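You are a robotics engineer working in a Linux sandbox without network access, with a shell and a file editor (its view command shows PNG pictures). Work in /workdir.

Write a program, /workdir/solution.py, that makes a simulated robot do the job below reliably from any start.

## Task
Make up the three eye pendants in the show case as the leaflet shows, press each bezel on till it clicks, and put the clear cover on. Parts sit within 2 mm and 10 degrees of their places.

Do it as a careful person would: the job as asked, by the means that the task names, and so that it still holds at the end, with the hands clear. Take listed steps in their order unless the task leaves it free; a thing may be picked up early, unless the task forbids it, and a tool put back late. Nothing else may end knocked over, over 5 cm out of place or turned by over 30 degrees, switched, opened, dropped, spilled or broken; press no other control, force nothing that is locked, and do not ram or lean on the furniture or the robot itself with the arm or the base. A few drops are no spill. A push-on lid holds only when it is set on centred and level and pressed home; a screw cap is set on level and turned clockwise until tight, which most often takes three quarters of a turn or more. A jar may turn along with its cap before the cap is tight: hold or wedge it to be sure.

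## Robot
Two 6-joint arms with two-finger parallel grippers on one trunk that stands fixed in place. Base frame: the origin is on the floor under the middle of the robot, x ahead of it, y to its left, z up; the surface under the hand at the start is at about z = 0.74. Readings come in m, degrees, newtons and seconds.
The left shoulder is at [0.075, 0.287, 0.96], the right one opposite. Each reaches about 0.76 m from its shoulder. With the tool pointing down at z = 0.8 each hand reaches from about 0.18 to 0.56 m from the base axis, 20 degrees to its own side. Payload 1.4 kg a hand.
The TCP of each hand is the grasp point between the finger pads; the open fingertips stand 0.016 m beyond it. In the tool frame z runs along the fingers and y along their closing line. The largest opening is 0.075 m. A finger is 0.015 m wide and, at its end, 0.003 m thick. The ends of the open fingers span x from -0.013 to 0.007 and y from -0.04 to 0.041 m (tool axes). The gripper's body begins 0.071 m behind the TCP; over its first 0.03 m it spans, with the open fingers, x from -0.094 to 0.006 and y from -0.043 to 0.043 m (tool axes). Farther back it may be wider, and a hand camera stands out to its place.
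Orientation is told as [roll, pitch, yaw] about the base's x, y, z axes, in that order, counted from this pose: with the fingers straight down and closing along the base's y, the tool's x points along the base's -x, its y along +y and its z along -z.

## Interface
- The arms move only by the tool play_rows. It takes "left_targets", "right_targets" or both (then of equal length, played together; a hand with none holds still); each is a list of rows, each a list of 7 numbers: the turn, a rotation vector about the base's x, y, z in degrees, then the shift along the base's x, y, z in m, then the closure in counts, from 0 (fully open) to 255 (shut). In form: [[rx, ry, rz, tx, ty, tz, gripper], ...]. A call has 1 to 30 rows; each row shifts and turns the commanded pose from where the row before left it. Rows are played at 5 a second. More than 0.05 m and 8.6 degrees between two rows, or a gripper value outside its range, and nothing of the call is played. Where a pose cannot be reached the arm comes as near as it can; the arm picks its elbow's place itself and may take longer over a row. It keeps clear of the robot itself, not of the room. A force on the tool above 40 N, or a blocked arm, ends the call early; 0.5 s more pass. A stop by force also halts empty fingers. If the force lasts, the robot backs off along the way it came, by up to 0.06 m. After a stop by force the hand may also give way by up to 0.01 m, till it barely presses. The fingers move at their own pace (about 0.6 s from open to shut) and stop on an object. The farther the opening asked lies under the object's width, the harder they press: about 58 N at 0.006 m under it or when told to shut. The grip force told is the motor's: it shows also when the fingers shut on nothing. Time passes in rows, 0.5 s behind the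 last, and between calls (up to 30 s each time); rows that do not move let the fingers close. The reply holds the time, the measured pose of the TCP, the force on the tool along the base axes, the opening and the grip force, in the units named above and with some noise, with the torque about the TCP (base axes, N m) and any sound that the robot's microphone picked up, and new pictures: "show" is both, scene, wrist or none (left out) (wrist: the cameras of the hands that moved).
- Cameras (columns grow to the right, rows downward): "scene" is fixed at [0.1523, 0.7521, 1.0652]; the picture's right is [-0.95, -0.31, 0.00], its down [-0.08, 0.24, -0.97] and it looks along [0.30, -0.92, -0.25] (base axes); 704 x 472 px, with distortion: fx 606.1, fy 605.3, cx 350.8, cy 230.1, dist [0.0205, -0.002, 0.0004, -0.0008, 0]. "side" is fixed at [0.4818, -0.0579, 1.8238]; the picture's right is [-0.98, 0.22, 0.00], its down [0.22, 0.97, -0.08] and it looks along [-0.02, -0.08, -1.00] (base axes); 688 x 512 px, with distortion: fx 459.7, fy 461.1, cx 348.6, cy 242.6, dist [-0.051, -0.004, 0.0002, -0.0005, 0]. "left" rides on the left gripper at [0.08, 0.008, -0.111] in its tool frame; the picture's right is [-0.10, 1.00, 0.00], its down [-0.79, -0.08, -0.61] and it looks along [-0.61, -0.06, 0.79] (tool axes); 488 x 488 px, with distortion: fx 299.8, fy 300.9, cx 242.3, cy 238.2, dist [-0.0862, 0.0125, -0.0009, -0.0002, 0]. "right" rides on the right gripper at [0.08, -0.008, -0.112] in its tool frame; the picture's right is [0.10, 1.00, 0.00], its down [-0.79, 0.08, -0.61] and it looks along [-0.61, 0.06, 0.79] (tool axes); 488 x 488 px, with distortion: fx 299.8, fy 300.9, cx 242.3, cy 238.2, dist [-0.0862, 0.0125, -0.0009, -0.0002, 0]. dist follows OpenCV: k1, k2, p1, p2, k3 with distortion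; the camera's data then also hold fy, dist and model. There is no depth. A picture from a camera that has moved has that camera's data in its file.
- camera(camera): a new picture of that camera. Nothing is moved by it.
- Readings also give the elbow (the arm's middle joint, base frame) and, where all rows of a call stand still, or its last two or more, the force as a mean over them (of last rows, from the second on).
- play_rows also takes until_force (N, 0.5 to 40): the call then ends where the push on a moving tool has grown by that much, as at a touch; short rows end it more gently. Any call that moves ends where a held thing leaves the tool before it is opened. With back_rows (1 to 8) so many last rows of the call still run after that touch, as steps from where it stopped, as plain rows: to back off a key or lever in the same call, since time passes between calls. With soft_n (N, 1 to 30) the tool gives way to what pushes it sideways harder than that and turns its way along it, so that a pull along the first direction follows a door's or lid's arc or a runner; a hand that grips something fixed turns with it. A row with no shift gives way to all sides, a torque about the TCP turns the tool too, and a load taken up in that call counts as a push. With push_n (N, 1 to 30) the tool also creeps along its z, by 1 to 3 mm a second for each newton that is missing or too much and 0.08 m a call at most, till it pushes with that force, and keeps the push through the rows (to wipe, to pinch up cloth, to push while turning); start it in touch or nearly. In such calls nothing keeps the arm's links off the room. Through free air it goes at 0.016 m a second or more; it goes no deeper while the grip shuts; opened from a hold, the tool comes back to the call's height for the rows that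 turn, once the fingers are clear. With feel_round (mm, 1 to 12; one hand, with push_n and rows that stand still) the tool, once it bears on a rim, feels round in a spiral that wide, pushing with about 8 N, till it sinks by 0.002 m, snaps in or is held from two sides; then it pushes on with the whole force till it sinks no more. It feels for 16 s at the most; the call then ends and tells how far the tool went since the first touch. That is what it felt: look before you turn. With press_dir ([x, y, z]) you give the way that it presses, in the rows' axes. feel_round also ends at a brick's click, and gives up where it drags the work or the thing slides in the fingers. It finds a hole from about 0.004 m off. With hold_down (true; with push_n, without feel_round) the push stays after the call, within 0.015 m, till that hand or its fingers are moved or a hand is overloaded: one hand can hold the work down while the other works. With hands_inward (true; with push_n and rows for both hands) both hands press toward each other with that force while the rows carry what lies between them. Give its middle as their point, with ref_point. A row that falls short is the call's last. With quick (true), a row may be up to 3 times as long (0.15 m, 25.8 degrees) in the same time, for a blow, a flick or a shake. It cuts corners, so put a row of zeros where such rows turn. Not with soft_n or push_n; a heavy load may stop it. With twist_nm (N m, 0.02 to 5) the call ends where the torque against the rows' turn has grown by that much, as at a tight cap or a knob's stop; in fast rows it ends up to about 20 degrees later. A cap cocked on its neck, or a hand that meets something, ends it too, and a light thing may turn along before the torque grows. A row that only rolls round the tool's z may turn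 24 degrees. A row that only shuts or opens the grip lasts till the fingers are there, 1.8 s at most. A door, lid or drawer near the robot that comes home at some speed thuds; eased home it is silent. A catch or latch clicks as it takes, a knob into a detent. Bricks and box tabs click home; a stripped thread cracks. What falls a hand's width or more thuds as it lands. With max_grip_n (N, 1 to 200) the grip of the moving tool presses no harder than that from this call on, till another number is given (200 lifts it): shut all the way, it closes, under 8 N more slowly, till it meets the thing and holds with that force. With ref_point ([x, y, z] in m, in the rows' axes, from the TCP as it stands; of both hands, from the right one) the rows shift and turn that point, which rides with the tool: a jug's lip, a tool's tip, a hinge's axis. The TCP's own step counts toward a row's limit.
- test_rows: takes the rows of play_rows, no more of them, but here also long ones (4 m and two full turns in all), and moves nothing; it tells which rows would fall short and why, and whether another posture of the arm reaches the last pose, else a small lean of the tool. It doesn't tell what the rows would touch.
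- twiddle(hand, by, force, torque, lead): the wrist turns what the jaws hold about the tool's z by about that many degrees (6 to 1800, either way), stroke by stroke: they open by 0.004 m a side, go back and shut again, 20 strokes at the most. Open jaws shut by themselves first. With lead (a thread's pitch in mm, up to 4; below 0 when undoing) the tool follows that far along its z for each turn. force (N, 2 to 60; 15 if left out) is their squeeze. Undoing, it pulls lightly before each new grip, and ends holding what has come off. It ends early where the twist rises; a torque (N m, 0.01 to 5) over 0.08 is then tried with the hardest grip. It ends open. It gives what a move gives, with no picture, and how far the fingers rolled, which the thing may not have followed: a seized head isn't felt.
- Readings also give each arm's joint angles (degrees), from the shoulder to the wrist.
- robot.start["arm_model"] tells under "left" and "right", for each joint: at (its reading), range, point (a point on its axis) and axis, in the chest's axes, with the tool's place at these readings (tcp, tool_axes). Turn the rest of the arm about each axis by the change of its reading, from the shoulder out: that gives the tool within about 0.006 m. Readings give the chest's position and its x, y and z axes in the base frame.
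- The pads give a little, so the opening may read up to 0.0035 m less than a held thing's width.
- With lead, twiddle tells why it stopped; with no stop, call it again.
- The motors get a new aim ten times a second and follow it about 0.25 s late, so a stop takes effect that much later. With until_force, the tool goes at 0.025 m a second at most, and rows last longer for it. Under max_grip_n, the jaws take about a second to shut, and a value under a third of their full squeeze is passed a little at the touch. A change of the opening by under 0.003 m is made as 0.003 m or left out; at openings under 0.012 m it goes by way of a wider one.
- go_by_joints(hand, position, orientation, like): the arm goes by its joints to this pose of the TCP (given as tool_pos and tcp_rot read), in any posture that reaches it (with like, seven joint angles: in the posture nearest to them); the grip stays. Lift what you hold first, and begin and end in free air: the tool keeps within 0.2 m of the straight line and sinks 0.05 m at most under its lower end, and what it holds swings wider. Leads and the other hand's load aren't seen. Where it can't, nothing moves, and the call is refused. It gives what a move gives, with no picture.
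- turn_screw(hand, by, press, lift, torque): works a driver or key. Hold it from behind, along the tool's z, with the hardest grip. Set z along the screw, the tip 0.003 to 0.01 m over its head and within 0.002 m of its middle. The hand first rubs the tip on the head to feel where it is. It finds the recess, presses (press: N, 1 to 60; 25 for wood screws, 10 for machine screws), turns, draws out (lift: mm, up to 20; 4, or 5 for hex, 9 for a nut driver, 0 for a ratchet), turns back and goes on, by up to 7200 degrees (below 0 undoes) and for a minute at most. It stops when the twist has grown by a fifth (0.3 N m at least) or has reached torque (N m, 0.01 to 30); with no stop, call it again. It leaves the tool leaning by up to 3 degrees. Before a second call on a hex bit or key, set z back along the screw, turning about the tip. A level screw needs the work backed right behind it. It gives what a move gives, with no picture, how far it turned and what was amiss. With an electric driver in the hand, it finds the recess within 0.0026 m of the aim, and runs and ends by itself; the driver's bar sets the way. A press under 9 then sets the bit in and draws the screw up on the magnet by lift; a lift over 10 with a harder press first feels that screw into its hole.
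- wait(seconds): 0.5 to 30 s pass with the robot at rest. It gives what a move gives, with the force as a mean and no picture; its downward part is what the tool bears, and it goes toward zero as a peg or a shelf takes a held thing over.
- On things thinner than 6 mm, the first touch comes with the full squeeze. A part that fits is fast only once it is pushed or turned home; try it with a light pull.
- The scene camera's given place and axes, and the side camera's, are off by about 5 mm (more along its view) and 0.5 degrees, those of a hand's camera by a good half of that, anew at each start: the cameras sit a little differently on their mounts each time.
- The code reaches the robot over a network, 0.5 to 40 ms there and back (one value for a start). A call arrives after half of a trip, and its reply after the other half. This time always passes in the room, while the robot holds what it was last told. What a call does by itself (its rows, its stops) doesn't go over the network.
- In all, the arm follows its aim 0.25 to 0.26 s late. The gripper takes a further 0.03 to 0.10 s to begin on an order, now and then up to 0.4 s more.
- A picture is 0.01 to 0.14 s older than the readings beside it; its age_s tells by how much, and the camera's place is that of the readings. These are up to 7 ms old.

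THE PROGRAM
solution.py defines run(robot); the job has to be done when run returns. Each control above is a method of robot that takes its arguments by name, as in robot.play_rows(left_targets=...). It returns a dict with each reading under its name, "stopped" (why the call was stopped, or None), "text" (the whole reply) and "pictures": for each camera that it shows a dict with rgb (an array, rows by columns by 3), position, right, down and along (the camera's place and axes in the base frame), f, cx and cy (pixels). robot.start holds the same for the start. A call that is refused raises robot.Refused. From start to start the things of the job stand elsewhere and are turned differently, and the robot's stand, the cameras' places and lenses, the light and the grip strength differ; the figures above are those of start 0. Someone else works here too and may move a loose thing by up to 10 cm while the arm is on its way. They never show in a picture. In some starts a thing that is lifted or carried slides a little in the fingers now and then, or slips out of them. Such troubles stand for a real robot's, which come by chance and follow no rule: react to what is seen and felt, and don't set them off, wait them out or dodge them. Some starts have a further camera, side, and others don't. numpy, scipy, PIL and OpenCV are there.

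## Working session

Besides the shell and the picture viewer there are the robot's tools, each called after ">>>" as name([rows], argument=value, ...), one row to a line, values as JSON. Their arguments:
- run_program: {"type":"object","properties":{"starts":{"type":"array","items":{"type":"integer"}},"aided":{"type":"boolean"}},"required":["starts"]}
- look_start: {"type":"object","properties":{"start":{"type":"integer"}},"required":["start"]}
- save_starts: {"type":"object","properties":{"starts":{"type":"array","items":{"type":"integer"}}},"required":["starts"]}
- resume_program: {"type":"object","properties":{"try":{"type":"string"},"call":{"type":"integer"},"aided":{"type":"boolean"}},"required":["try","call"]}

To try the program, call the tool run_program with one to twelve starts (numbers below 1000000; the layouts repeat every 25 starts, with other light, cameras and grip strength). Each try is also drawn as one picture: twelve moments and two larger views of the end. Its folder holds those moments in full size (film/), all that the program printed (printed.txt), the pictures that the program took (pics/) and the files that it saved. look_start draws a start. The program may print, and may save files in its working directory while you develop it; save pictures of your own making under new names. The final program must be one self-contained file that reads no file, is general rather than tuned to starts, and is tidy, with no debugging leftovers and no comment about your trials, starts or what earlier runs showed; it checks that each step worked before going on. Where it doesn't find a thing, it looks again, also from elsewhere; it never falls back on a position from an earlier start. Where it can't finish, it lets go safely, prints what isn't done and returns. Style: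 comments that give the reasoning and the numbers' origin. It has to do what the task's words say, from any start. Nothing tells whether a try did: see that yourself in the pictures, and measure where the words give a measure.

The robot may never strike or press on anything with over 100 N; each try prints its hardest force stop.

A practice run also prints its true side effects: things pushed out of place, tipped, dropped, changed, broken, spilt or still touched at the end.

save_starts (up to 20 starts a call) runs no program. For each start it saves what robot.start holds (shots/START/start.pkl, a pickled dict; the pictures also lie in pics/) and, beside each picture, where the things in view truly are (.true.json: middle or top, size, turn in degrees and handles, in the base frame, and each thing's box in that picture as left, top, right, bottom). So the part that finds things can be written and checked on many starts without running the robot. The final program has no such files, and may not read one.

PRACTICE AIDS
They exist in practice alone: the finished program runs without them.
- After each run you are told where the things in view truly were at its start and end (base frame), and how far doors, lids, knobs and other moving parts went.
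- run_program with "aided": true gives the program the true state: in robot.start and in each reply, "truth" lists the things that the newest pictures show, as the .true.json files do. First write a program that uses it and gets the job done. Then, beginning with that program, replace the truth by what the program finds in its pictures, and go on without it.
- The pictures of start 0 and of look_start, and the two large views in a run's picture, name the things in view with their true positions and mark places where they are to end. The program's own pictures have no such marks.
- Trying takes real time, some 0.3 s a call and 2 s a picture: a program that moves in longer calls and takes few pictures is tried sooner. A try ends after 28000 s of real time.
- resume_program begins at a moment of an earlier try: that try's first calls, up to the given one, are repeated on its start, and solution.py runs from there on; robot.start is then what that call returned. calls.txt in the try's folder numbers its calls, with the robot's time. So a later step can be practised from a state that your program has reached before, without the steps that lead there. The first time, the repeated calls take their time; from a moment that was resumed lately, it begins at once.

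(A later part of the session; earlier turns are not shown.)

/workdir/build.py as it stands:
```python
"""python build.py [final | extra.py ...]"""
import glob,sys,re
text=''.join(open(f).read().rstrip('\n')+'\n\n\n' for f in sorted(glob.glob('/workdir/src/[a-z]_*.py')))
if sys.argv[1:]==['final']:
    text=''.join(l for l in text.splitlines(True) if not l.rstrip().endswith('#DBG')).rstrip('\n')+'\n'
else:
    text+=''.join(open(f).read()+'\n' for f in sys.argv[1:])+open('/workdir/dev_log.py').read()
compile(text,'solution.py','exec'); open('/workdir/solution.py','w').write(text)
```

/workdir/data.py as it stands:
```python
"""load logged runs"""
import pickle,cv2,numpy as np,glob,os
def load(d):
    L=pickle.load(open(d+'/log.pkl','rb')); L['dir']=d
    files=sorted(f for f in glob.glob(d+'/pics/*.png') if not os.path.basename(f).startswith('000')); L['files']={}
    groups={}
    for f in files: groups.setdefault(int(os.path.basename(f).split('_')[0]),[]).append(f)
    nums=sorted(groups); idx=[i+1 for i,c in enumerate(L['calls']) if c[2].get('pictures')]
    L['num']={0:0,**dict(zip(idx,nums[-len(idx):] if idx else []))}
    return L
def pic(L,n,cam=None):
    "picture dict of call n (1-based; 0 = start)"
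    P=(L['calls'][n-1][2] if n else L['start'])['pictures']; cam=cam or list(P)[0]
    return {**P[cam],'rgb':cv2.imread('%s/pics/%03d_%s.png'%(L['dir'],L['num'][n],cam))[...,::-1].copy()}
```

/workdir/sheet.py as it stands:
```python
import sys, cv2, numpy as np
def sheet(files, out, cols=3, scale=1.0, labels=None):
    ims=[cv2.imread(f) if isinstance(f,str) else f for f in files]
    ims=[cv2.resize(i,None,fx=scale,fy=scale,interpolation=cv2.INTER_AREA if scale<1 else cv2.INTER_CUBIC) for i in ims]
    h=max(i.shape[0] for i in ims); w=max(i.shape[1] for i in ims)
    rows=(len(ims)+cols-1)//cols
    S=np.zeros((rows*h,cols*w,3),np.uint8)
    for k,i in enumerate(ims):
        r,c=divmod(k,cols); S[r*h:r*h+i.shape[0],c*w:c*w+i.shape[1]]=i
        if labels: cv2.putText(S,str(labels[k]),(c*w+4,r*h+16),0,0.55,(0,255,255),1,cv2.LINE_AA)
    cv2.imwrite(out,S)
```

>>> run_program(starts=[250,251,252,253,254,255,256,257,258,259,260,273], aided=false)

```text
start 250: the program ran to its end; ended at 629 s after 418 calls; force stops 0; side effects: none; picture: runs/044_start250/film.png
truly, at the start (base frame, m): show case middle [0.56, -0.04, 0.755], turned -82.0 degrees; locket back middle [0.564, -0.315, 0.744], turned -163.0 degrees; locket eye middle [0.418, -0.084, 0.746], turned -24.0 degrees; locket back middle [0.358, -0.172, 0.744], turned 165.0 degrees; locket eye middle [0.378, 0.284, 0.75], turned 85.0 degrees; locket back middle [0.413, -0.406, 0.744], turned -103.0 degrees; locket eye middle [0.381, 0.073, 0.746], turned 158.0 degrees; case cover middle [0.575, 0.21, 0.766], turned -75.0 degrees; snap bezel middle [0.703, -0.366, 0.745], turned -13.0 degrees; snap bezel middle [0.586, -0.192, 0.745], turned 145.0 degrees; snap bezel middle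 [0.505, -0.467, 0.745], turned -143.0 degrees; drying board middle [0.424, 0.198, 0.747], turned -82.0 degrees; clay horn middle [0.45, 0.43, 0.76], turned -90.0 degrees; clay horn middle [0.508, 0.43, 0.76], turned -90.0 degrees
truly, at the end (base frame, m): show case middle [0.559, -0.039, 0.755], turned -82.0 degrees; locket back middle [0.554, 0.017, 0.77], turned -81.0 degrees; locket eye middle [0.55, 0.016, 0.778], turned -7.0 degrees; locket back middle [0.562, -0.039, 0.77], turned -81.0 degrees; locket eye middle [0.557, -0.04, 0.778], turned 84.0 degrees; locket back middle [0.569, -0.095, 0.77], turned -86.0 degrees; locket eye middle [0.565, -0.095, 0.778], turned 130.0 degrees; case cover middle [0.559, -0.039, 0.784], turned -82.0 degrees; snap bezel middle [0.549, 0.016, 0.776], turned 27.0 degrees; snap bezel middle [0.557, -0.039, 0.776], turned 165.0 degrees; snap bezel middle [0.565, -0.095, 0.776], turned -104.0 degrees; clay horn middle [0.45, 0.43, 0.76], turned -90.0 degrees; drying board middle [0.424, 0.198, 0.747], turned -82.0 degrees; clay horn middle [0.508, 0.43, 0.76], turned -90.0 degrees; dragon eye middle [0.45, 0.555, 0.75], turned -65.0 degrees; clay horn middle [0.566, 0.43, 0.76], turned -90.0 degrees
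The three pendants are made up and the cover is on.

start 251: the program ran to its end; ended at 716 s after 473 calls; force stops 0; side effects: none; picture: runs/044_start251/film.png
truly, at the start (base frame, m): show case middle [0.563, -0.002, 0.755], turned -88.0 degrees; locket back middle [0.363, -0.213, 0.744], turned 84.0 degrees; locket eye middle [0.588, 0.269, 0.746], turned -84.0 degrees; locket back middle [0.599, -0.244, 0.744], turned 87.0 degrees; locket eye middle [0.452, 0.138, 0.746], turned -128.0 degrees; locket back middle [0.461, 0.021, 0.744], turned -108.0 degrees; locket eye middle [0.37, 0.068, 0.746], turned 81.0 degrees; case cover middle [0.643, 0.373, 0.766], turned -20.0 degrees; snap bezel middle [0.511, -0.159, 0.745], turned 132.0 degrees; snap bezel middle [0.481, -0.241, 0.745], turned 22.0 degrees; snap bezel middle [0.385, -0.086, 0.745], turned 148.0 degrees; drying board middle [0.46, 0.285, 0.747], turned -90.0 degrees
truly, at the end (base frame, m): show case middle [0.563, -0.002, 0.755], turned -88.0 degrees; locket back middle [0.563, 0.054, 0.77], turned -91.0 degrees; locket eye middle [0.559, 0.053, 0.778], turned -102.0 degrees; locket back middle [0.565, -0.001, 0.77], turned -84.0 degrees; locket eye middle [0.56, -0.001, 0.778], turned -143.0 degrees; locket back middle [0.567, -0.058, 0.77], turned -87.0 degrees; locket eye middle [0.563, -0.058, 0.778], turned 50.0 degrees; case cover middle [0.563, -0.002, 0.784], turned -88.0 degrees; snap bezel middle [0.558, 0.054, 0.776], turned 143.0 degrees; snap bezel middle [0.561, -0.002, 0.776], turned 42.0 degrees; snap bezel middle [0.563, -0.058, 0.776], turned 138.0 degrees; drying board middle [0.46, 0.285, 0.747], turned -90.0 degrees; clay horn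 middle [0.45, 0.53, 0.76], turned -90.0 degrees; clay horn middle [0.508, 0.53, 0.76], turned -90.0 degrees; clay horn middle [0.566, 0.53, 0.76], turned -90.0 degrees; dragon eye middle [0.45, 0.655, 0.75], turned -65.0 degrees
Trying again, because the cover does not come down in its place.
The three pendants are made up and the cover is on.

start 252: the program ran to its end; ended at 1804 s after 1162 calls; force stops 0; side effects: none; picture: runs/044_start252/film.png
truly, at the start (base frame, m): show case middle [0.627, 0.059, 0.755], turned -107.0 degrees; locket back middle [0.466, 0.002, 0.744], turned -161.0 degrees; locket eye middle [0.433, 0.071, 0.746], turned 10.0 degrees; locket back middle [0.54, -0.092, 0.744], turned 77.0 degrees; locket eye middle [0.472, 0.426, 0.746], turned 115.0 degrees; locket back middle [0.478, -0.356, 0.744], turned -146.0 degrees; locket eye middle [0.459, 0.214, 0.746], turned 144.0 degrees; case cover middle [0.628, 0.287, 0.766], turned -102.0 degrees; snap bezel middle [0.414, -0.114, 0.745], turned -105.0 degrees; snap bezel middle [0.688, -0.268, 0.745], turned 62.0 degrees; snap bezel middle [0.371, -0.196, 0.745], turned -12.0 degrees; drying board middle [0.518, 0.324, 0.747], turned -92.0 degrees; clay horn middle [0.5, 0.53, 0.76], turned -90.0 degrees; clay horn middle [0.558, 0.53, 0.76], turned -90.0 degrees
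truly, at the end (base frame, m): show case middle [0.627, 0.059, 0.755], turned -107.0 degrees; locket back middle [0.645, 0.112, 0.77], turned -106.0 degrees; locket eye middle [0.641, 0.113, 0.778], turned 62.0 degrees; locket back middle [0.629, 0.058, 0.77], turned -109.0 degrees; locket eye middle [0.625, 0.059, 0.778], turned 105.0 degrees; locket back middle [0.613, 0.005, 0.77], turned -107.0 degrees; locket eye middle [0.608, 0.006, 0.778], turned 126.0 degrees; case cover middle [0.628, 0.287, 0.766], turned -102.0 degrees; snap bezel middle [0.641, 0.113, 0.776], turned -46.0 degrees; snap bezel middle [0.542, 0.114, 0.745], turned 84.0 degrees; snap bezel middle [0.371, -0.196, 0.745], turned -12.0 degrees; drying board middle [0.518, 0.324, 0.747], turned -92.0 degrees; clay horn middle [0.5, 0.53, 0.76], turned -90.0 degrees; clay horn middle [0.558, 0.53, 0.76], turned -90.0 degrees; clay horn middle [0.616, 0.53, 0.76], turned -90.0 degrees; dragon eye middle [0.5, 0.655, 0.75], turned -65.0 degrees
Trying again, because the gold back is not where it was.
Trying again, because the left arm was stopped: stopped in row 4 (left hand): the held thing left the tool; the commanded pose is now the measured one.
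Trying again, because the jaws shut to 0 mm, which is not the silver back.
Trying again, because the right arm was stopped: stopped in row 5 (right hand): the held thing left the tool; the commanded pose is now the measured one.
Trying again, because the silver back has slid in the jaws.
Trying again, because the green eye does not come down in its place.
Trying again, because the left arm was stopped: stopped in row 3 (left hand): the arm was blocked (hand on something outside); the commanded pose is now the measured one.
Trying again, because the right arm was stopped: stopped in row 10 (right hand): the held thing left the tool; the commanded pose is now the measured one.
Trying again, because the silver bezel does not come down in its place.
Trying again, because the silver bezel does not come down in its place.
Trying again, because the silver bezel does not come down in its place.
Trying again, because the silver bezel does not come down in its place.
Trying again, because the silver bezel does not come down in its place.
Trying again, because the silver bezel does not come down in its place.
Trying again, because the silver bezel does not come down in its place.
Trying again, because the silver bezel does not come down in its place.
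Trying again, because the silver bezel does not come down in its place.
Trying again, because the silver bezel is not where it was.
Trying again, because the silver bezel does not come down in its place.
Trying again, because the silver bezel does not come down in its place.
Stopped, because the silver bezel does not come down in its place. Not in place: silver bezel, black bezel, cover.

start 253: the program ran to its end; ended at 745 s after 484 calls; force stops 0; side effects: none; picture: runs/044_start253/film.png
truly, at the start (base frame, m): show case middle [0.549, 0.036, 0.755], turned -90.0 degrees; locket back middle [0.566, -0.302, 0.744], turned -87.0 degrees; locket eye middle [0.448, 0.017, 0.746], turned -106.0 degrees; locket back middle [0.648, -0.292, 0.744], turned -100.0 degrees; locket eye middle [0.413, 0.224, 0.746], turned -13.0 degrees; locket back middle [0.507, -0.121, 0.744], turned 158.0 degrees; locket eye middle [0.439, 0.352, 0.746], turned -114.0 degrees; case cover middle [0.696, 0.094, 0.766], turned -80.0 degrees; snap bezel middle [0.462, -0.202, 0.745], turned 153.0 degrees; snap bezel middle [0.564, -0.215, 0.745], turned 47.0 degrees; snap bezel middle [0.477, -0.29, 0.745], turned 56.0 degrees; drying board middle [0.51, 0.235, 0.747], turned -90.0 degrees; clay horn middle [0.5, 0.48, 0.76], turned -90.0 degrees
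truly, at the end (base frame, m): show case middle [0.549, 0.036, 0.755], turned -90.0 degrees; locket back middle [0.551, 0.091, 0.77], turned -90.0 degrees; locket eye middle [0.547, 0.091, 0.778], turned -100.0 degrees; locket back middle [0.551, 0.035, 0.77], turned -90.0 degrees; locket eye middle [0.547, 0.035, 0.778], turned -38.0 degrees; locket back middle [0.551, -0.02, 0.77], turned -89.0 degrees; locket eye middle [0.547, -0.02, 0.778], turned -153.0 degrees; case cover middle [0.55, 0.035, 0.784], turned -90.0 degrees; snap bezel middle [0.547, 0.091, 0.776], turned 179.0 degrees; snap bezel middle [0.547, 0.035, 0.776], turned 66.0 degrees; snap bezel middle [0.547, -0.02, 0.776], turned 86.0 degrees; clay horn middle [0.5, 0.48, 0.76], turned -90.0 degrees; drying board middle [0.51, 0.235, 0.747], turned -90.0 degrees; clay horn middle [0.558, 0.48, 0.76], turned -90.0 degrees; dragon eye middle [0.5, 0.605, 0.75], turned -65.0 degrees; clay horn middle [0.616, 0.48, 0.76], turned -90.0 degrees
Trying again, because the blue eye is not where it was.
Trying again, because the cover does not lie level in the jaws.
The three pendants are made up and the cover is on.

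start 254: the program ran to its end; ended at 943 s after 619 calls; force stops 0; side effects: none; picture: runs/044_start254/film.png
truly, at the start (base frame, m): show case middle [0.597, 0.033, 0.755], turned -112.0 degrees; locket back middle [0.37, -0.084, 0.744], turned 176.0 degrees; locket eye middle [0.359, 0.243, 0.751], turned 53.0 degrees; locket back middle [0.631, -0.173, 0.744], turned -16.0 degrees; locket eye middle [0.402, 0.046, 0.746], turned -1.0 degrees; locket back middle [0.428, -0.006, 0.744], turned -56.0 degrees; locket eye middle [0.645, 0.28, 0.746], turned 129.0 degrees; case cover middle [0.637, 0.412, 0.766], turned -147.0 degrees; snap bezel middle [0.432, -0.28, 0.745], turned 105.0 degrees; snap bezel middle [0.525, -0.176, 0.745], turned 3.0 degrees; snap bezel middle [0.563, -0.292, 0.745], turned 175.0 degrees; clay horn middle [0.45, 0.53, 0.76], turned -90.0 degrees; drying board middle [0.436, 0.299, 0.747], turned -122.0 degrees; clay horn middle [0.508, 0.53, 0.76], turned -90.0 degrees; dragon eye middle [0.45, 0.655, 0.75], turned -65.0 degrees; clay horn middle [0.566, 0.53, 0.76], turned -90.0 degrees
truly, at the end (base frame, m): show case middle [0.597, 0.032, 0.755], turned -113.0 degrees; locket back middle [0.621, 0.082, 0.77], turned -113.0 degrees; locket eye middle [0.617, 0.084, 0.778], turned 37.0 degrees; locket back middle [0.599, 0.031, 0.77], turned -112.0 degrees; locket eye middle [0.595, 0.033, 0.778], turned 11.0 degrees; locket back middle [0.578, -0.02, 0.77], turned -108.0 degrees; locket eye middle [0.573, -0.019, 0.778], turned 97.0 degrees; case cover middle [0.598, 0.031, 0.784], turned -113.0 degrees; snap bezel middle [0.616, 0.084, 0.776], turned 148.0 degrees; snap bezel middle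 [0.595, 0.033, 0.776], turned 22.0 degrees; snap bezel middle [0.573, -0.019, 0.776], turned -154.0 degrees; drying board middle [0.436, 0.299, 0.747], turned -122.0 degrees; clay horn middle [0.45, 0.53, 0.76], turned -90.0 degrees; clay horn middle [0.508, 0.53, 0.76], turned -90.0 degrees; clay horn middle [0.566, 0.53, 0.76], turned -90.0 degrees; dragon eye middle [0.45, 0.655, 0.75], turned -65.0 degrees
The three pendants are made up and the cover is on.

start 255: the program ran to its end; ended at 703 s after 464 calls; force stops 0; side effects: none; picture: runs/044_start255/film.png
truly, at the start (base frame, m): show case middle [0.439, 0.063, 0.755], turned -21.0 degrees; locket back middle [0.515, -0.251, 0.744], turned 160.0 degrees; locket eye middle [0.507, 0.306, 0.756], turned -63.0 degrees; locket back middle [0.558, -0.118, 0.744], turned -101.0 degrees; locket eye middle [0.477, 0.22, 0.754], turned -125.0 degrees; locket back middle [0.637, 0.099, 0.744], turned 93.0 degrees; locket eye middle [0.401, 0.266, 0.746], turned -101.0 degrees; case cover middle [0.614, 0.357, 0.766], turned -64.0 degrees; snap bezel middle [0.655, -0.108, 0.745], turned 116.0 degrees; snap bezel middle [0.412, -0.081, 0.745], turned -20.0 degrees; snap bezel middle [0.649, 0.022, 0.745], turned -113.0 degrees; drying board middle [0.487, 0.299, 0.747], turned -80.0 degrees; clay horn middle [0.45, 0.53, 0.76], turned -90.0 degrees; clay horn middle [0.508, 0.53, 0.76], turned -90.0 degrees; clay horn middle [0.566, 0.53, 0.76], turned -90.0 degrees
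truly, at the end (base frame, m): show case middle [0.44, 0.064, 0.755], turned -21.0 degrees; locket back middle [0.388, 0.086, 0.77], turned -21.0 degrees; locket eye middle [0.386, 0.082, 0.778], turned -106.0 degrees; locket back middle [0.441, 0.065, 0.77], turned -22.0 degrees; locket eye middle [0.439, 0.061, 0.778], turned 166.0 degrees; locket back middle [0.493, 0.044, 0.77], turned -23.0 degrees; locket eye middle [0.491, 0.04, 0.778], turned -134.0 degrees; case cover middle [0.44, 0.064, 0.784], turned -22.0 degrees; snap bezel middle [0.387, 0.082, 0.776], turned 148.0 degrees; snap bezel middle [0.439, 0.061, 0.776], turned 0.0 degrees; snap bezel middle [0.491, 0.04, 0.776], turned -134.0 degrees; drying board middle [0.487, 0.299, 0.747], turned -80.0 degrees; clay horn middle [0.45, 0.53, 0.76], turned -90.0 degrees; clay horn middle [0.508, 0.53, 0.76], turned -90.0 degrees; clay horn middle [0.566, 0.53, 0.76], turned -90.0 degrees; clay horn middle [0.624, 0.53, 0.76], turned -90.0 degrees
Trying again, because the fingers do not come down round the blue eye.
Trying again, because the blue eye is not where it was.
The three pendants are made up and the cover is on.

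start 256: the program ran to its end; ended at 744 s after 489 calls; force stops 0; side effects: none; picture: runs/044_start256/film.png
truly, at the start (base frame, m): show case middle [0.546, -0.124, 0.755], turned 34.0 degrees; locket back middle [0.593, -0.257, 0.744], turned 93.0 degrees; locket eye middle [0.4, 0.105, 0.746], turned 176.0 degrees; locket back middle [0.337, -0.43, 0.744], turned -168.0 degrees; locket eye middle [0.394, 0.212, 0.746], turned -58.0 degrees; locket back middle [0.378, -0.035, 0.744], turned -149.0 degrees; locket eye middle [0.414, 0.268, 0.746], turned 0.0 degrees; case cover middle [0.579, 0.082, 0.766], turned 123.0 degrees; snap bezel middle [0.422, -0.361, 0.745], turned 150.0 degrees; snap bezel middle [0.381, -0.134, 0.745], turned 126.0 degrees; snap bezel middle [0.572, -0.368, 0.745], turned 99.0 degrees; drying board middle [0.46, 0.185, 0.747], turned -90.0 degrees; clay horn middle [0.45, 0.43, 0.76], turned -90.0 degrees; clay horn middle [0.508, 0.43, 0.76], turned -90.0 degrees
truly, at the end (base frame, m): show case middle [0.527, -0.198, 0.755], turned 33.0 degrees; locket back middle [0.48, -0.227, 0.77], turned 31.0 degrees; locket eye middle [0.483, -0.231, 0.778], turned 140.0 degrees; locket back middle [0.527, -0.197, 0.77], turned 34.0 degrees; locket eye middle [0.529, -0.2, 0.778], turned -115.0 degrees; locket back middle [0.574, -0.167, 0.77], turned 37.0 degrees; locket eye middle [0.576, -0.17, 0.778], turned -70.0 degrees; case cover middle [0.527, -0.198, 0.784], turned 33.0 degrees; snap bezel middle [0.483, -0.231, 0.776], turned 170.0 degrees; snap bezel middle [0.53, -0.201, 0.776], turned 107.0 degrees; snap bezel middle [0.577, -0.17, 0.776], turned 131.0 degrees; clay horn middle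 [0.45, 0.43, 0.76], turned -90.0 degrees; clay horn middle [0.508, 0.43, 0.76], turned -90.0 degrees; drying board middle [0.46, 0.185, 0.747], turned -90.0 degrees; dragon eye middle [0.45, 0.555, 0.75], turned -65.0 degrees; clay horn middle [0.566, 0.43, 0.76], turned -90.0 degrees
The three pendants are made up and the cover is on.

start 257: the program ran to its end; ended at 663 s after 435 calls; force stops 0; side effects: none; picture: runs/044_start257/film.png
truly, at the start (base frame, m): show case middle [0.553, -0.105, 0.755], turned -98.0 degrees; locket back middle [0.603, -0.27, 0.744], turned 118.0 degrees; locket eye middle [0.591, 0.054, 0.746], turned 68.0 degrees; locket back middle [0.39, -0.383, 0.744], turned -75.0 degrees; locket eye middle [0.425, 0.2, 0.752], turned -138.0 degrees; locket back middle [0.479, -0.291, 0.744], turned -46.0 degrees; locket eye middle [0.369, 0.12, 0.746], turned -77.0 degrees; case cover middle [0.63, 0.312, 0.766], turned 165.0 degrees; snap bezel middle [0.313, -0.049, 0.745], turned 77.0 degrees; snap bezel middle [0.297, -0.21, 0.745], turned 98.0 degrees; snap bezel middle [0.394, -0.115, 0.745], turned 42.0 degrees; drying board middle [0.435, 0.254, 0.747], turned -67.0 degrees
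truly, at the end (base frame, m): show case middle [0.553, -0.106, 0.755], turned -98.0 degrees; locket back middle [0.563, -0.05, 0.77], turned -95.0 degrees; locket eye middle [0.558, -0.05, 0.778], turned 61.0 degrees; locket back middle [0.555, -0.106, 0.77], turned -98.0 degrees; locket eye middle [0.551, -0.105, 0.778], turned 151.0 degrees; locket back middle [0.547, -0.161, 0.77], turned -96.0 degrees; locket eye middle [0.543, -0.16, 0.778], turned -100.0 degrees; case cover middle [0.553, -0.105, 0.784], turned 82.0 degrees; snap bezel middle [0.558, -0.05, 0.776], turned 58.0 degrees; snap bezel middle [0.551, -0.105, 0.776], turned 78.0 degrees; snap bezel middle [0.543, -0.161, 0.776], turned 31.0 degrees; drying board middle [0.435, 0.254, 0.747], turned -67.0 degrees; clay horn middle [0.45, 0.48, 0.76], turned -90.0 degrees; clay horn middle [0.508, 0.48, 0.76], turned -90.0 degrees; clay horn middle [0.566, 0.48, 0.76], turned -90.0 degrees; dragon eye middle [0.45, 0.605, 0.75], turned -65.0 degrees
The three pendants are made up and the cover is on.

start 258: the program ran to its end; ended at 682 s after 448 calls; force stops 0; side effects: none; picture: runs/044_start258/film.png
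truly, at the start (base frame, m): show case middle [0.484, -0.046, 0.755], turned 93.0 degrees; locket back middle [0.312, -0.043, 0.744], turned -142.0 degrees; locket eye middle [0.445, 0.275, 0.761], turned -77.0 degrees; locket back middle [0.606, -0.057, 0.744], turned -121.0 degrees; locket eye middle [0.41, 0.096, 0.746], turned -16.0 degrees; locket back middle [0.588, -0.401, 0.744], turned -36.0 degrees; locket eye middle [0.446, 0.191, 0.75], turned -112.0 degrees; case cover middle [0.639, 0.238, 0.766], turned -22.0 degrees; snap bezel middle [0.426, -0.354, 0.745], turned 74.0 degrees; snap bezel middle [0.606, -0.17, 0.745], turned 7.0 degrees; snap bezel middle [0.476, -0.264, 0.745], turned -113.0 degrees; clay horn middle [0.45, 0.43, 0.76], turned -90.0 degrees; dragon eye middle [0.45, 0.555, 0.75], turned -65.0 degrees; clay horn middle [0.508, 0.43, 0.76], turned -90.0 degrees; clay eyelid middle [0.533, 0.533, 0.757], turned -94.0 degrees; drying board middle [0.42, 0.223, 0.747], turned -117.0 degrees
truly, at the end (base frame, m): show case middle [0.484, -0.046, 0.755], turned 93.0 degrees; locket back middle [0.486, -0.102, 0.77], turned 94.0 degrees; locket eye middle [0.49, -0.102, 0.778], turned -104.0 degrees; locket back middle [0.483, -0.046, 0.77], turned 95.0 degrees; locket eye middle [0.487, -0.046, 0.778], turned -41.0 degrees; locket back middle [0.48, 0.01, 0.77], turned 94.0 degrees; locket eye middle [0.484, 0.01, 0.778], turned -106.0 degrees; case cover middle [0.484, -0.046, 0.784], turned -87.0 degrees; snap bezel middle [0.491, -0.102, 0.776], turned 114.0 degrees; snap bezel middle [0.488, -0.046, 0.776], turned 23.0 degrees; snap bezel middle [0.484, 0.01, 0.776], turned -83.0 degrees; clay horn middle [0.45, 0.43,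 0.76], turned -90.0 degrees; drying board middle [0.42, 0.223, 0.747], turned -117.0 degrees; clay horn middle [0.508, 0.43, 0.76], turned -90.0 degrees; dragon eye middle [0.45, 0.555, 0.75], turned -65.0 degrees; clay horn middle [0.566, 0.43, 0.76], turned -90.0 degrees
The three pendants are made up and the cover is on.

start 259: the program ran to its end; ended at 801 s after 534 calls; force stops 0; side effects: none; picture: runs/044_start259/film.png
truly, at the start (base frame, m): show case middle [0.377, 0.059, 0.755], turned 103.0 degrees; locket back middle [0.452, -0.114, 0.744], turned 102.0 degrees; locket eye middle [0.372, 0.327, 0.746], turned 29.0 degrees; locket back middle [0.499, -0.23, 0.744], turned 13.0 degrees; locket eye middle [0.381, 0.234, 0.746], turned -145.0 degrees; locket back middle [0.524, -0.013, 0.744], turned -49.0 degrees; locket eye middle [0.529, 0.147, 0.746], turned -50.0 degrees; case cover middle [0.676, 0.368, 0.766], turned 122.0 degrees; snap bezel middle [0.566, -0.189, 0.745], turned 78.0 degrees; snap bezel middle [0.264, -0.02, 0.745], turned 137.0 degrees; snap bezel middle [0.502, -0.347, 0.745], turned -146.0 degrees; drying board middle [0.46, 0.285, 0.747], turned -90.0 degrees
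truly, at the end (base frame, m): show case middle [0.377, 0.06, 0.755], turned 103.0 degrees; locket back middle [0.389, 0.005, 0.77], turned 104.0 degrees; locket eye middle [0.393, 0.006, 0.778], turned -14.0 degrees; locket back middle [0.376, 0.059, 0.77], turned 102.0 degrees; locket eye middle [0.381, 0.06, 0.778], turned -176.0 degrees; locket back middle [0.364, 0.114, 0.77], turned 99.0 degrees; locket eye middle [0.368, 0.114, 0.778], turned -66.0 degrees; case cover middle [0.378, 0.059, 0.784], turned 103.0 degrees; snap bezel middle [0.393, 0.006, 0.776], turned 108.0 degrees; snap bezel middle [0.381, 0.06, 0.776], turned 158.0 degrees; snap bezel middle [0.368, 0.114, 0.776], turned -81.0 degrees; drying board middle [0.46, 0.285, 0.747], turned -90.0 degrees; clay horn middle [0.45, 0.53, 0.76], turned -90.0 degrees; clay horn middle [0.508, 0.53, 0.76], turned -90.0 degrees; clay horn middle [0.566, 0.53, 0.76], turned -90.0 degrees; dragon eye middle [0.45, 0.655, 0.75], turned -65.0 degrees
Trying again, because the black back is not where it was.
Trying again, because the left arm was stopped: out of reach.
The three pendants are made up and the cover is on.

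start 260: the program ran to its end; ended at 820 s after 498 calls; force stops 0; side effects: none; picture: runs/044_start260/film.png
truly, at the start (base frame, m): show case middle [0.417, 0.065, 0.755], turned -174.0 degrees; locket back middle [0.581, -0.066, 0.744], turned 22.0 degrees; locket eye middle [0.511, -0.081, 0.746], turned -8.0 degrees; locket back middle [0.457, -0.238, 0.744], turned 43.0 degrees; locket eye middle [0.434, 0.245, 0.746], turned -93.0 degrees; locket back middle [0.604, 0.072, 0.744], turned -152.0 degrees; locket eye middle [0.516, 0.309, 0.759], turned 137.0 degrees; case cover middle [0.649, 0.266, 0.766], turned 86.0 degrees; snap bezel middle [0.493, -0.154, 0.745], turned -49.0 degrees; snap bezel middle [0.702, -0.073, 0.745], turned -56.0 degrees; snap bezel middle [0.786, -0.314, 0.745], turned 175.0 degrees; drying board middle [0.511, 0.242, 0.747], turned -104.0 degrees; clay horn middle [0.5, 0.48, 0.76], turned -90.0 degrees; clay horn middle [0.558, 0.48, 0.76], turned -90.0 degrees; clay horn middle [0.616, 0.48, 0.76], turned -90.0 degrees
truly, at the end (base frame, m): show case middle [0.416, 0.066, 0.755], turned -174.0 degrees; locket back middle [0.473, 0.07, 0.77], turned -172.0 degrees; locket eye middle [0.473, 0.074, 0.778], turned -5.0 degrees; locket back middle [0.417, 0.065, 0.77], turned -174.0 degrees; locket eye middle [0.417, 0.069, 0.778], turned -124.0 degrees; locket back middle [0.361, 0.059, 0.77], turned -173.0 degrees; locket eye middle [0.361, 0.064, 0.778], turned 144.0 degrees; case cover middle [0.417, 0.065, 0.784], turned 6.0 degrees; snap bezel middle [0.472, 0.074, 0.776], turned -31.0 degrees; snap bezel middle [0.416, 0.069, 0.776], turned -40.0 degrees; snap bezel middle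 [0.361, 0.064, 0.776], turned -145.0 degrees; clay horn middle [0.5, 0.48, 0.76], turned -90.0 degrees; drying board middle [0.511, 0.242, 0.747], turned -104.0 degrees; clay horn middle [0.558, 0.48, 0.76], turned -90.0 degrees; dragon eye middle [0.5, 0.605, 0.75], turned -65.0 degrees; clay horn middle [0.616, 0.48, 0.76], turned -90.0 degrees
Trying again, because the silver bezel is not where it was.
The three pendants are made up and the cover is on.

start 273: the program ran to its end; ended at 825 s after 526 calls; force stops 0; side effects: none; picture: runs/044_start273/film.png
truly, at the start (base frame, m): show case middle [0.556, -0.166, 0.755], turned -85.0 degrees; locket back middle [0.6, -0.461, 0.744], turned -101.0 degrees; locket eye middle [0.422, 0.029, 0.746], turned -88.0 degrees; locket back middle [0.395, -0.55, 0.744], turned -69.0 degrees; locket eye middle [0.453, 0.172, 0.746], turned 44.0 degrees; locket back middle [0.396, -0.342, 0.744], turned -72.0 degrees; locket eye middle [0.497, -0.027, 0.76], turned -177.0 degrees; case cover middle [0.667, 0.139, 0.766], turned -103.0 degrees; snap bezel middle [0.671, -0.266, 0.745], turned 125.0 degrees; snap bezel middle [0.498, -0.313, 0.745], turned -84.0 degrees; snap bezel middle [0.426, -0.113, 0.745], turned 179.0 degrees; drying board middle [0.508, 0.038, 0.747], turned -89.0 degrees; clay horn middle [0.5, 0.28, 0.76], turned -90.0 degrees; clay horn middle [0.558, 0.28, 0.76], turned -90.0 degrees
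truly, at the end (base frame, m): show case middle [0.556, -0.166, 0.755], turned -85.0 degrees; locket back middle [0.554, -0.109, 0.77], turned -83.0 degrees; locket eye middle [0.549, -0.11, 0.778], turned -126.0 degrees; locket back middle [0.558, -0.166, 0.77], turned -86.0 degrees; locket eye middle [0.554, -0.166, 0.778], turned 14.0 degrees; locket back middle [0.563, -0.221, 0.77], turned -85.0 degrees; locket eye middle [0.559, -0.222, 0.778], turned 166.0 degrees; case cover middle [0.557, -0.165, 0.784], turned -85.0 degrees; snap bezel middle [0.549, -0.11, 0.776], turned 135.0 degrees; snap bezel middle [0.554, -0.166, 0.776], turned -63.0 degrees; snap bezel middle [0.559, -0.222, 0.776], turned 158.0 degrees; clay horn middle [0.5, 0.28, 0.76], turned -90.0 degrees; dragon eye middle [0.5, 0.405, 0.75], turned -65.0 degrees; clay horn middle [0.558, 0.28, 0.76], turned -90.0 degrees; clay eyelid middle [0.583, 0.383, 0.757], turned -94.0 degrees; clay horn middle [0.616, 0.28, 0.76], turned -90.0 degrees
The three pendants are made up and the cover is on.
```

```bash
cd /workdir; ls runs/044_start252 runs/044_start252/pics | head -30; ls runs/044_start252/pics | wc -l; grep -n -i -E "stopped|heard|snap|click" runs/044_start252/calls.txt | cut -c1-220 | head -30; sed -n 600,604p runs/044_start252/calls.txt | cut -c1-400; cat pv.py
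```

```text
runs/044_start252:
calls.txt
film
film.png
pics
printed.txt
solution.py

runs/044_start252/pics:
000_left.json
000_left.png
000_right.json
000_right.png
000_scene.json
000_scene.png
000_side.json
000_side.png
006_left.json
006_left.png
008_left.json
008_left.png
011_left.json
011_left.png
013_left.json
013_left.png
015_left.json
015_left.png
018_left.json
018_left.png
020_left.json
414
600 934.6 s play_rows
601 935.7 s play_rows
602 939.8 s play_rows
603 939.8 s camera
604 942.3 s play_rows
"python pv.py dir n1 n2 ... [-c cx,cy,w,h] [-s scale] [-k cols]: montage of a run's pictures"
import sys,glob,cv2,numpy as np
from sheet import sheet
from data import *
a=sys.argv[1:]; o={'-c':'244,170,300,300','-s':'1.3','-k':'4'}
for k in o:
    if k in a: i=a.index(k); o[k]=a[i+1]; del a[i:i+2]
cx,cy,w,h=map(int,o['-c'].split(',')); ims=[]; L=load(a[0])
for n in a[1:]:
    im=cv2.getRectSubPix(pic(L,int(n))['rgb'][...,::-1].copy(),(w,h),(cx,cy)).astype(float)
    ims.append(np.clip(255*(im/np.percentile(im,99.5))**.75,0,255).astype(np.uint8))
sheet(ims,'tmp/s.png',int(o['-k']),float(o['-s']),a[1:])
```

View /workdir/runs/044_start252/film.png

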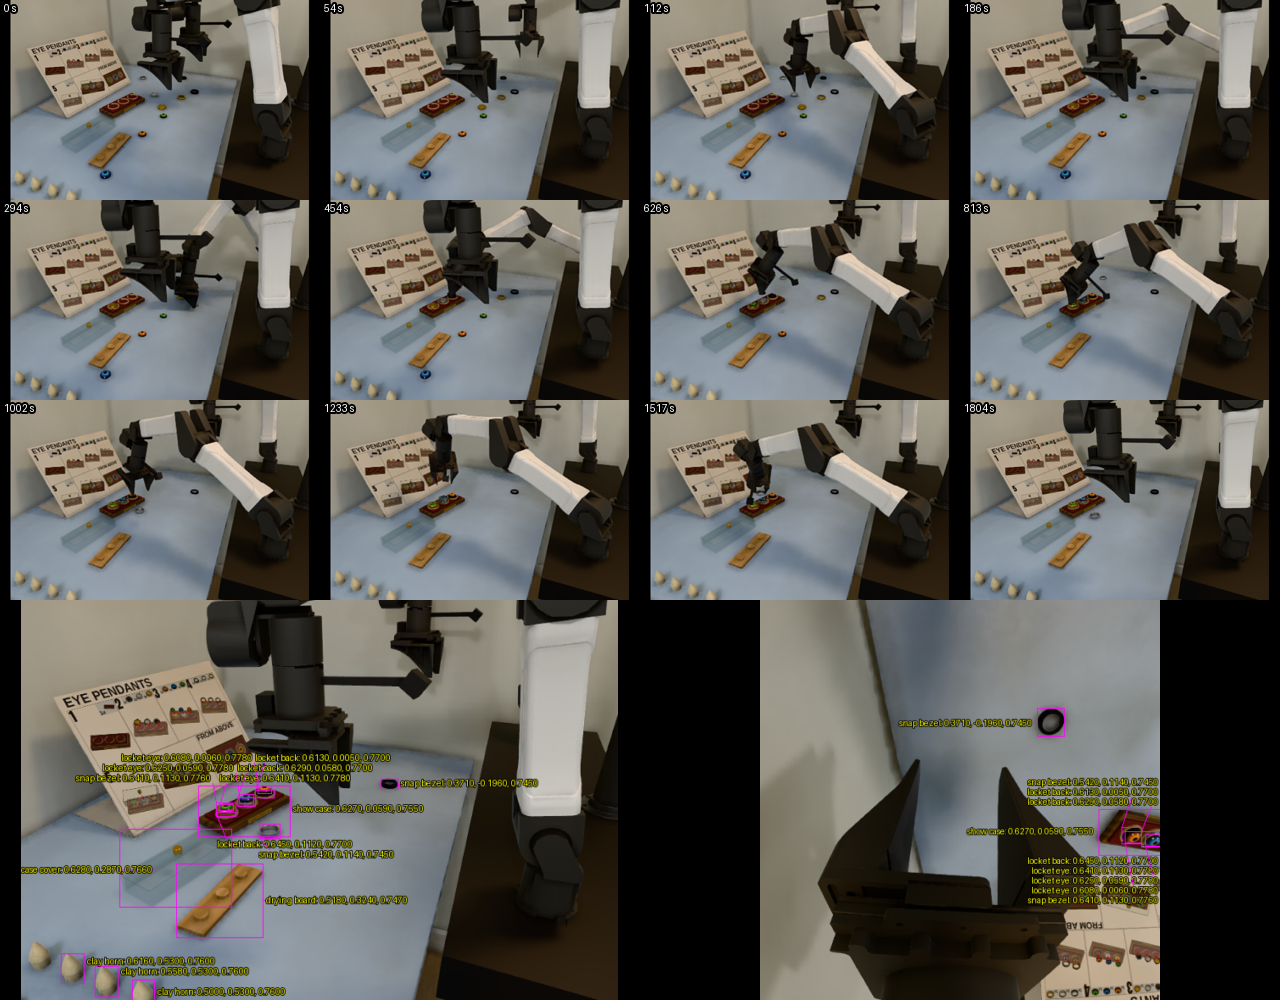

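```bash
cd /workdir && cat dev_log.py; python build.py
```

```text
# ---- development only
import pickle, time
NOTES = []
class Logged:
    def __init__(s, robot):
        s.robot, s.start, s.Refused, s.calls = robot, robot.start, robot.Refused, []
    def __getattr__(s, name):
        def call(**k):
            if len(s.calls) > 1200 or sum(1 for n in NOTES if n[1][:1] == ('TROUBLE',)) > 15: raise RuntimeError('dev cap')
            r = getattr(s.robot, name)(**k)
            s.calls.append((name, k, {**r, 'pictures': {c: {a: b for a, b in p.items() if a != 'rgb'} for c, p in r.get('pictures', {}).items()}}))
            return r
        return call
def dbg(*a, **k):
    NOTES.append((len(ROBOT.calls) if ROBOT else 0, a, k))
    if a:
        with np.printoptions(precision=2, suppress=True, linewidth=200):
            print(len(ROBOT.calls) if ROBOT else 0, *[round(float(x), 2) if isinstance(x, (float, np.floating)) else x for x in a], file=OUT, flush=True)
ROBOT = None
OUT = None
_run = run
def run(robot):
    global ROBOT, OUT
    ROBOT = Logged(robot); OUT = open('out.txt', 'w'); t = time.process_time()
    try: _run(ROBOT)
    except Exception:
        import traceback; dbg('CRASH', traceback.format_exc()); print('CRASH', traceback.format_exc()[-100:])
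    finally:
        dbg('cpu', time.process_time() - t)
        pickle.dump(dict(start={**robot.start, 'pictures': {c: {a: b for a, b in p.items() if a != 'rgb'} for c, p in robot.start['pictures'].items()}}, calls=ROBOT.calls, notes=NOTES), open('log.pkl', 'wb'))
```

>>> run_program(starts=[252], aided=true)

```text
start 252: the program ran to its end; ended at 1044 s after 667 calls; force stops 0; side effects: none; picture: runs/045_start252/film.png
truly, at the start (base frame, m): show case middle [0.627, 0.059, 0.755], turned -107.0 degrees; locket back middle [0.466, 0.002, 0.744], turned -161.0 degrees; locket eye middle [0.433, 0.071, 0.746], turned 10.0 degrees; locket back middle [0.54, -0.092, 0.744], turned 77.0 degrees; locket eye middle [0.472, 0.426, 0.746], turned 115.0 degrees; locket back middle [0.478, -0.356, 0.744], turned -146.0 degrees; locket eye middle [0.459, 0.214, 0.746], turned 144.0 degrees; case cover middle [0.628, 0.287, 0.766], turned -102.0 degrees; snap bezel middle [0.414, -0.114, 0.745], turned -105.0 degrees; snap bezel middle [0.688, -0.268, 0.745], turned 62.0 degrees; snap bezel middle [0.371, -0.196, 0.745], turned -12.0 degrees; drying board middle [0.518, 0.324, 0.747], turned -92.0 degrees; clay horn middle [0.5, 0.53, 0.76], turned -90.0 degrees; clay horn middle [0.558, 0.53, 0.76], turned -90.0 degrees
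truly, at the end (base frame, m): show case middle [0.627, 0.058, 0.755], turned -107.0 degrees; locket back middle [0.645, 0.111, 0.77], turned -109.0 degrees; locket eye middle [0.641, 0.112, 0.778], turned 16.0 degrees; locket back middle [0.629, 0.058, 0.77], turned -107.0 degrees; locket eye middle [0.625, 0.059, 0.778], turned 68.0 degrees; locket back middle [0.613, 0.004, 0.77], turned -108.0 degrees; locket eye middle [0.609, 0.005, 0.778], turned 122.0 degrees; case cover middle [0.628, 0.058, 0.784], turned -107.0 degrees; snap bezel middle [0.641, 0.113, 0.776], turned -48.0 degrees; snap bezel middle [0.625, 0.059, 0.776], turned -3.0 degrees; snap bezel middle [0.609, 0.005, 0.776], turned 9.0 degrees; drying board middle [0.518, 0.324, 0.747], turned -92.0 degrees; clay horn middle [0.5, 0.53, 0.76], turned -90.0 degrees; clay horn middle [0.558, 0.53, 0.76], turned -90.0 degrees; clay horn middle [0.616, 0.53, 0.76], turned -90.0 degrees; dragon eye middle [0.5, 0.655, 0.75], turned -65.0 degrees
Trying again, because a finger has landed on something beside the silver back.
Trying again, because the right arm was stopped: stopped in row 5 (right hand): the held thing left the tool; the commanded pose is now the measured one.
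Trying again, because the cover has slid in the jaws.
Trying again, because the case is not where it was.
Trying again, because the cover does not come down in its place.
The three pendants are made up and the cover is on.
```

```bash
cd /workdir; cat resume.py; cat e16.py; cat runs/044_start252/pics/603_*.json; ls runs/044_start252/pics | grep png | sed -n '95,210p' | tr '\n' ' '; grep -n -E "landed|move|TROUBLE|fit_in" runs/045_start252/out.txt | cut -c1-150 | tail -70
```

```text
def restored(robot, name):
    import pickle
    S = pickle.load(open('/workdir/tmp/state_%s.pkl' % name, 'rb'))
    robot.start.setdefault('pictures', {})
    for c in ('left', 'right'):
        robot.start['pictures'].setdefault(c, dict(right=X, down=Y, along=Z, position=X))
    job = Job(robot)
    vars(job).update(S['job']); vars(job.rig).update(S['rig']); vars(job.planner).update(S['planner'])
    for a, s, m in zip(job.arms, S['arms'], S['mounts']):
        vars(a).update(s); job.rig.mounts[a] = m
    for p, s in zip(job.parts, S['parts']): vars(p).update(s)
    job.arm = job.arms[S['arm'] == 'right']
    return job, [p.name for p in job.parts].index(S['step'][1])
def carry_on(job, k, last=10):
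    try:
        for part in job.parts[k:last]: job.persist(job.fit_in, part)
        print('done')
    except Trouble as t: print('stopped', t)
def run(robot):
    job, k = restored(robot, '039_start213_236')
    carry_on(job, k, 6)
274_left.png 280_left.png 283_left.png 285_left.png 302_left.png 304_left.png 309_right.png 312_right.png 316_right.png 319_right.png 321_right.png 331_right.png 333_right.png 337_left.png 341_left.png 346_left.png 349_left.png 351_left.png 384_left.png 387_left.png 393_left.png 396_left.png 399_left.png 422_left.png 424_left.png 427_left.png 430_left.png 437_left.png 440_left.png 443_left.png 459_left.png 461_left.png 464_left.png 468_left.png 475_left.png 478_left.png 480_left.png 500_left.png 502_left.png 506_right.png 510_left.png 516_left.png 519_left.png 521_left.png 532_left.png 534_left.png 537_left.png 554_left.png 556_left.png 559_left.png 576_left.png 578_left.png 581_left.png 598_right.png 602_right.png 606_right.png 609_right.png 616_right.png 619_right.png 624_right.png 627_right.png 629_right.png 656_left.png 659_left.png 665_left.png 668_left.png 670_left.png 699_left.png 702_left.png 706_left.png 712_left.png 715_left.png 717_left.png 756_left.png 759_left.png 765_left.png 768_left.png 770_left.png 801_left.png 804_left.png 808_left.png 813_left.png 817_left.png 819_left.png 842_left.png 844_left.png 847_left.png 849_left.png 852_left.png 854_left.png 856_left.png 860_left.png 866_left.png 877_left.png 880_left.png 882_left.png 885_left.png 888_left.png 894_left.png 900_left.png 903_left.png 906_left.png 934_left.png 937_left.png 942_left.png 945_left.png 947_left.png 975_left.png 979_right.png 983_right.png 989_right.png 992_right.png 994_right.png 31:63 fit_in gold back
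34:66   move gold back left 290.0 30.0 350.0 None 
47:83    landed [ 0.67  0.18 -0.56] [-1.9  1.4  0.6]
53:90 fit_in silver back
56:94   move silver back right 350.0 15.0 110.0 [ 0.3  -0.04  0.74] 
64:111 fit_in silver back
67:114   move silver back left 290.0 35.0 350.0 None 
76:133 TROUBLE a finger has landed on something beside the silver back
77:135 fit_in silver back
80:138   move silver back right 60.0 5.0 80.0 [ 0.3  -0.08  0.74] 
88:155 fit_in silver back
91:158   move silver back left 300.0 35.0 340.0 None 
102:174    landed [-0.34 -1.25 -0.17] [-2.9  1.1  1.6]
108:181 fit_in black back
111:185   move black back right 350.0 35.0 30.0 None 
123:201    landed [ 0.27  0.22 -0.11] [-1.5 -0.7  1.5]
129:208 fit_in green eye
133:212   move green eye left 330.0 30.0 340.0 None 
148:232    landed [ 1.08 -0.77  2.23] [-1.2  0.8  0.1]
150:236    landed [-0.51  0.16  0.99] [-1.8  0.4  0.6]
157:243 fit_in blue eye
161:246   move blue eye left 20.0 30.0 340.0 None 
176:267    landed [0.34 0.46 1.81] [-4.4  1.7 -0.3]
183:274 fit_in orange eye
187:277   move orange eye left 350.0 35.0 330.0 None 
199:294    landed [1.13 0.11 0.4 ] [-2.9  1.2  1.1]
203:300    landed [ 0.69 -0.43  0.95] [-0.1  0.7  1.2]
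210:307 fit_in gold bezel
213:311   move gold bezel left 310.0 30.0 340.0 None 
223:326    landed [ 3.48 -1.12  0.01] [-1.  -0.2  1.8]
227:331    landed [0.7  0.45 1.05] [-3.3  1.   0.5]
251:366 fit_in silver bezel
254:370   move silver bezel right 0.0 45.0 30.0 None 
260:379 TROUBLE the right arm was stopped: stopped in row 5 (right hand): the held thing left the tool; the commanded pose is now the measured one
261:382 fit_in silver bezel
264:385   move silver bezel right 40.0 45.0 30.0 None 
276:401    landed [0.66 0.25 1.38] [-1.5 -0.7  1.2]
287:420 fit_in black bezel
290:424   move black bezel right 20.0 40.0 30.0 None 
301:440    landed [2.78 1.58 6.02] [-2.4 -1.2  1.5]
303:444    landed [1.59 0.32 4.27] [-0.8 -0.8  0. ]
306:449    landed [1.64 0.84 1.56] [-1.1 -0.6  1.4]
336:490 fit_in cover
339:493   move cover left 350.0 35.0 350.0 None 
347:506 TROUBLE the cover has slid in the jaws
349:513 fit_in cover
352:516   move cover left 300.0 35.0 310.0 None 
360:529 TROUBLE the case is not where it was
362:536 fit_in cover
367:577   move cover left 10.0 35.0 0.0 None 
382:597    landed [ 0.02 -2.15  0.44  0.55 -2.31  0.95] [-3.5  1.6 -1. ]
385:602    landed [ 0.51 -1.35  1.4   1.21 -1.56  1.57] [-3.   1.4 -1. ]
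390:609    landed [-1.04 -0.44  3.82 -0.42 -0.63  4.18] [-3.   0.6 -1.4]
394:615    landed [ 0.22 -0.25  0.31  0.87 -0.45  1.24] [ 2.4 -1.2 -0.9]
395:615 TROUBLE the cover does not come down in its place
397:622 fit_in cover
400:625   move cover left 310.0 35.0 310.0 None 
414:644    landed [-0.62 -0.52 -0.06 -1.01 -0.4  -1.87] [-3.5  1.  -1.1]
418:650    landed [ 0.73 -0.29  0.22  0.72 -0.28 -0.02] [ 1.  -0.5 -0.7]
420:654    landed [-0.7   0.47 -0.53 -0.55  0.42 -0.32] [-4.8  1.8 -0.7]
422:658    landed [ 0.08 -0.12 -2.51  0.05 -0.11 -2.36] [-3.   0.7 -0.4]cat: 'runs/044_start252/pics/603_*.json': No such file or directory
```

```bash
cd /workdir && cat runs/044_start252/pics/670_left.json; echo; cat data.py; python - <<'E'
import cv2,numpy as np
from sheet import sheet
N=[(629,'right'),(659,'left'),(665,'left'),(668,'left'),(670,'left'),(715,'left'),(717,'left'),(768,'left'),(770,'left'),(817,'left'),(819,'left'),(947,'left')]
ims=[]
for n,c in N:
    im=cv2.imread('runs/044_start252/pics/%d_%s.png'%(n,c)); im=cv2.getRectSubPix(im,(260,260),(244,200)).astype(float)
    ims.append(np.clip(255*(im/np.percentile(im,99.5))**.75,0,255).astype(np.uint8))
sheet(ims,'tmp/s.png',4,1.45,[str(n) for n,c in N])
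E
```

```text
{"position": [0.4916, 0.0126, 0.8731], "right": [-0.2952, 0.9507, -0.0957], "down": [0.1473, 0.1442, 0.9785], "along": [0.944, 0.2748, -0.1827], "f": 299.8, "cx": 242.3, "cy": 238.2, "fy": 300.9, "dist": [-0.0862, 0.0125, -0.0009, -0.0002, 0], "model": "radial", "age_s": 0.111}
"""load logged runs"""
import pickle,cv2,numpy as np,glob,os
def load(d):
    L=pickle.load(open(d+'/log.pkl','rb')); L['dir']=d
    files=sorted(f for f in glob.glob(d+'/pics/*.png') if not os.path.basename(f).startswith('000')); L['files']={}
    groups={}
    for f in files: groups.setdefault(int(os.path.basename(f).split('_')[0]),[]).append(f)
    nums=sorted(groups); idx=[i+1 for i,c in enumerate(L['calls']) if c[2].get('pictures')]
    L['num']={0:0,**dict(zip(idx,nums[-len(idx):] if idx else []))}
    return L
def pic(L,n,cam=None):
    "picture dict of call n (1-based; 0 = start)"
    P=(L['calls'][n-1][2] if n else L['start'])['pictures']; cam=cam or list(P)[0]
    return {**P[cam],'rgb':cv2.imread('%s/pics/%03d_%s.png'%(L['dir'],L['num'][n],cam))[...,::-1].copy()}
```

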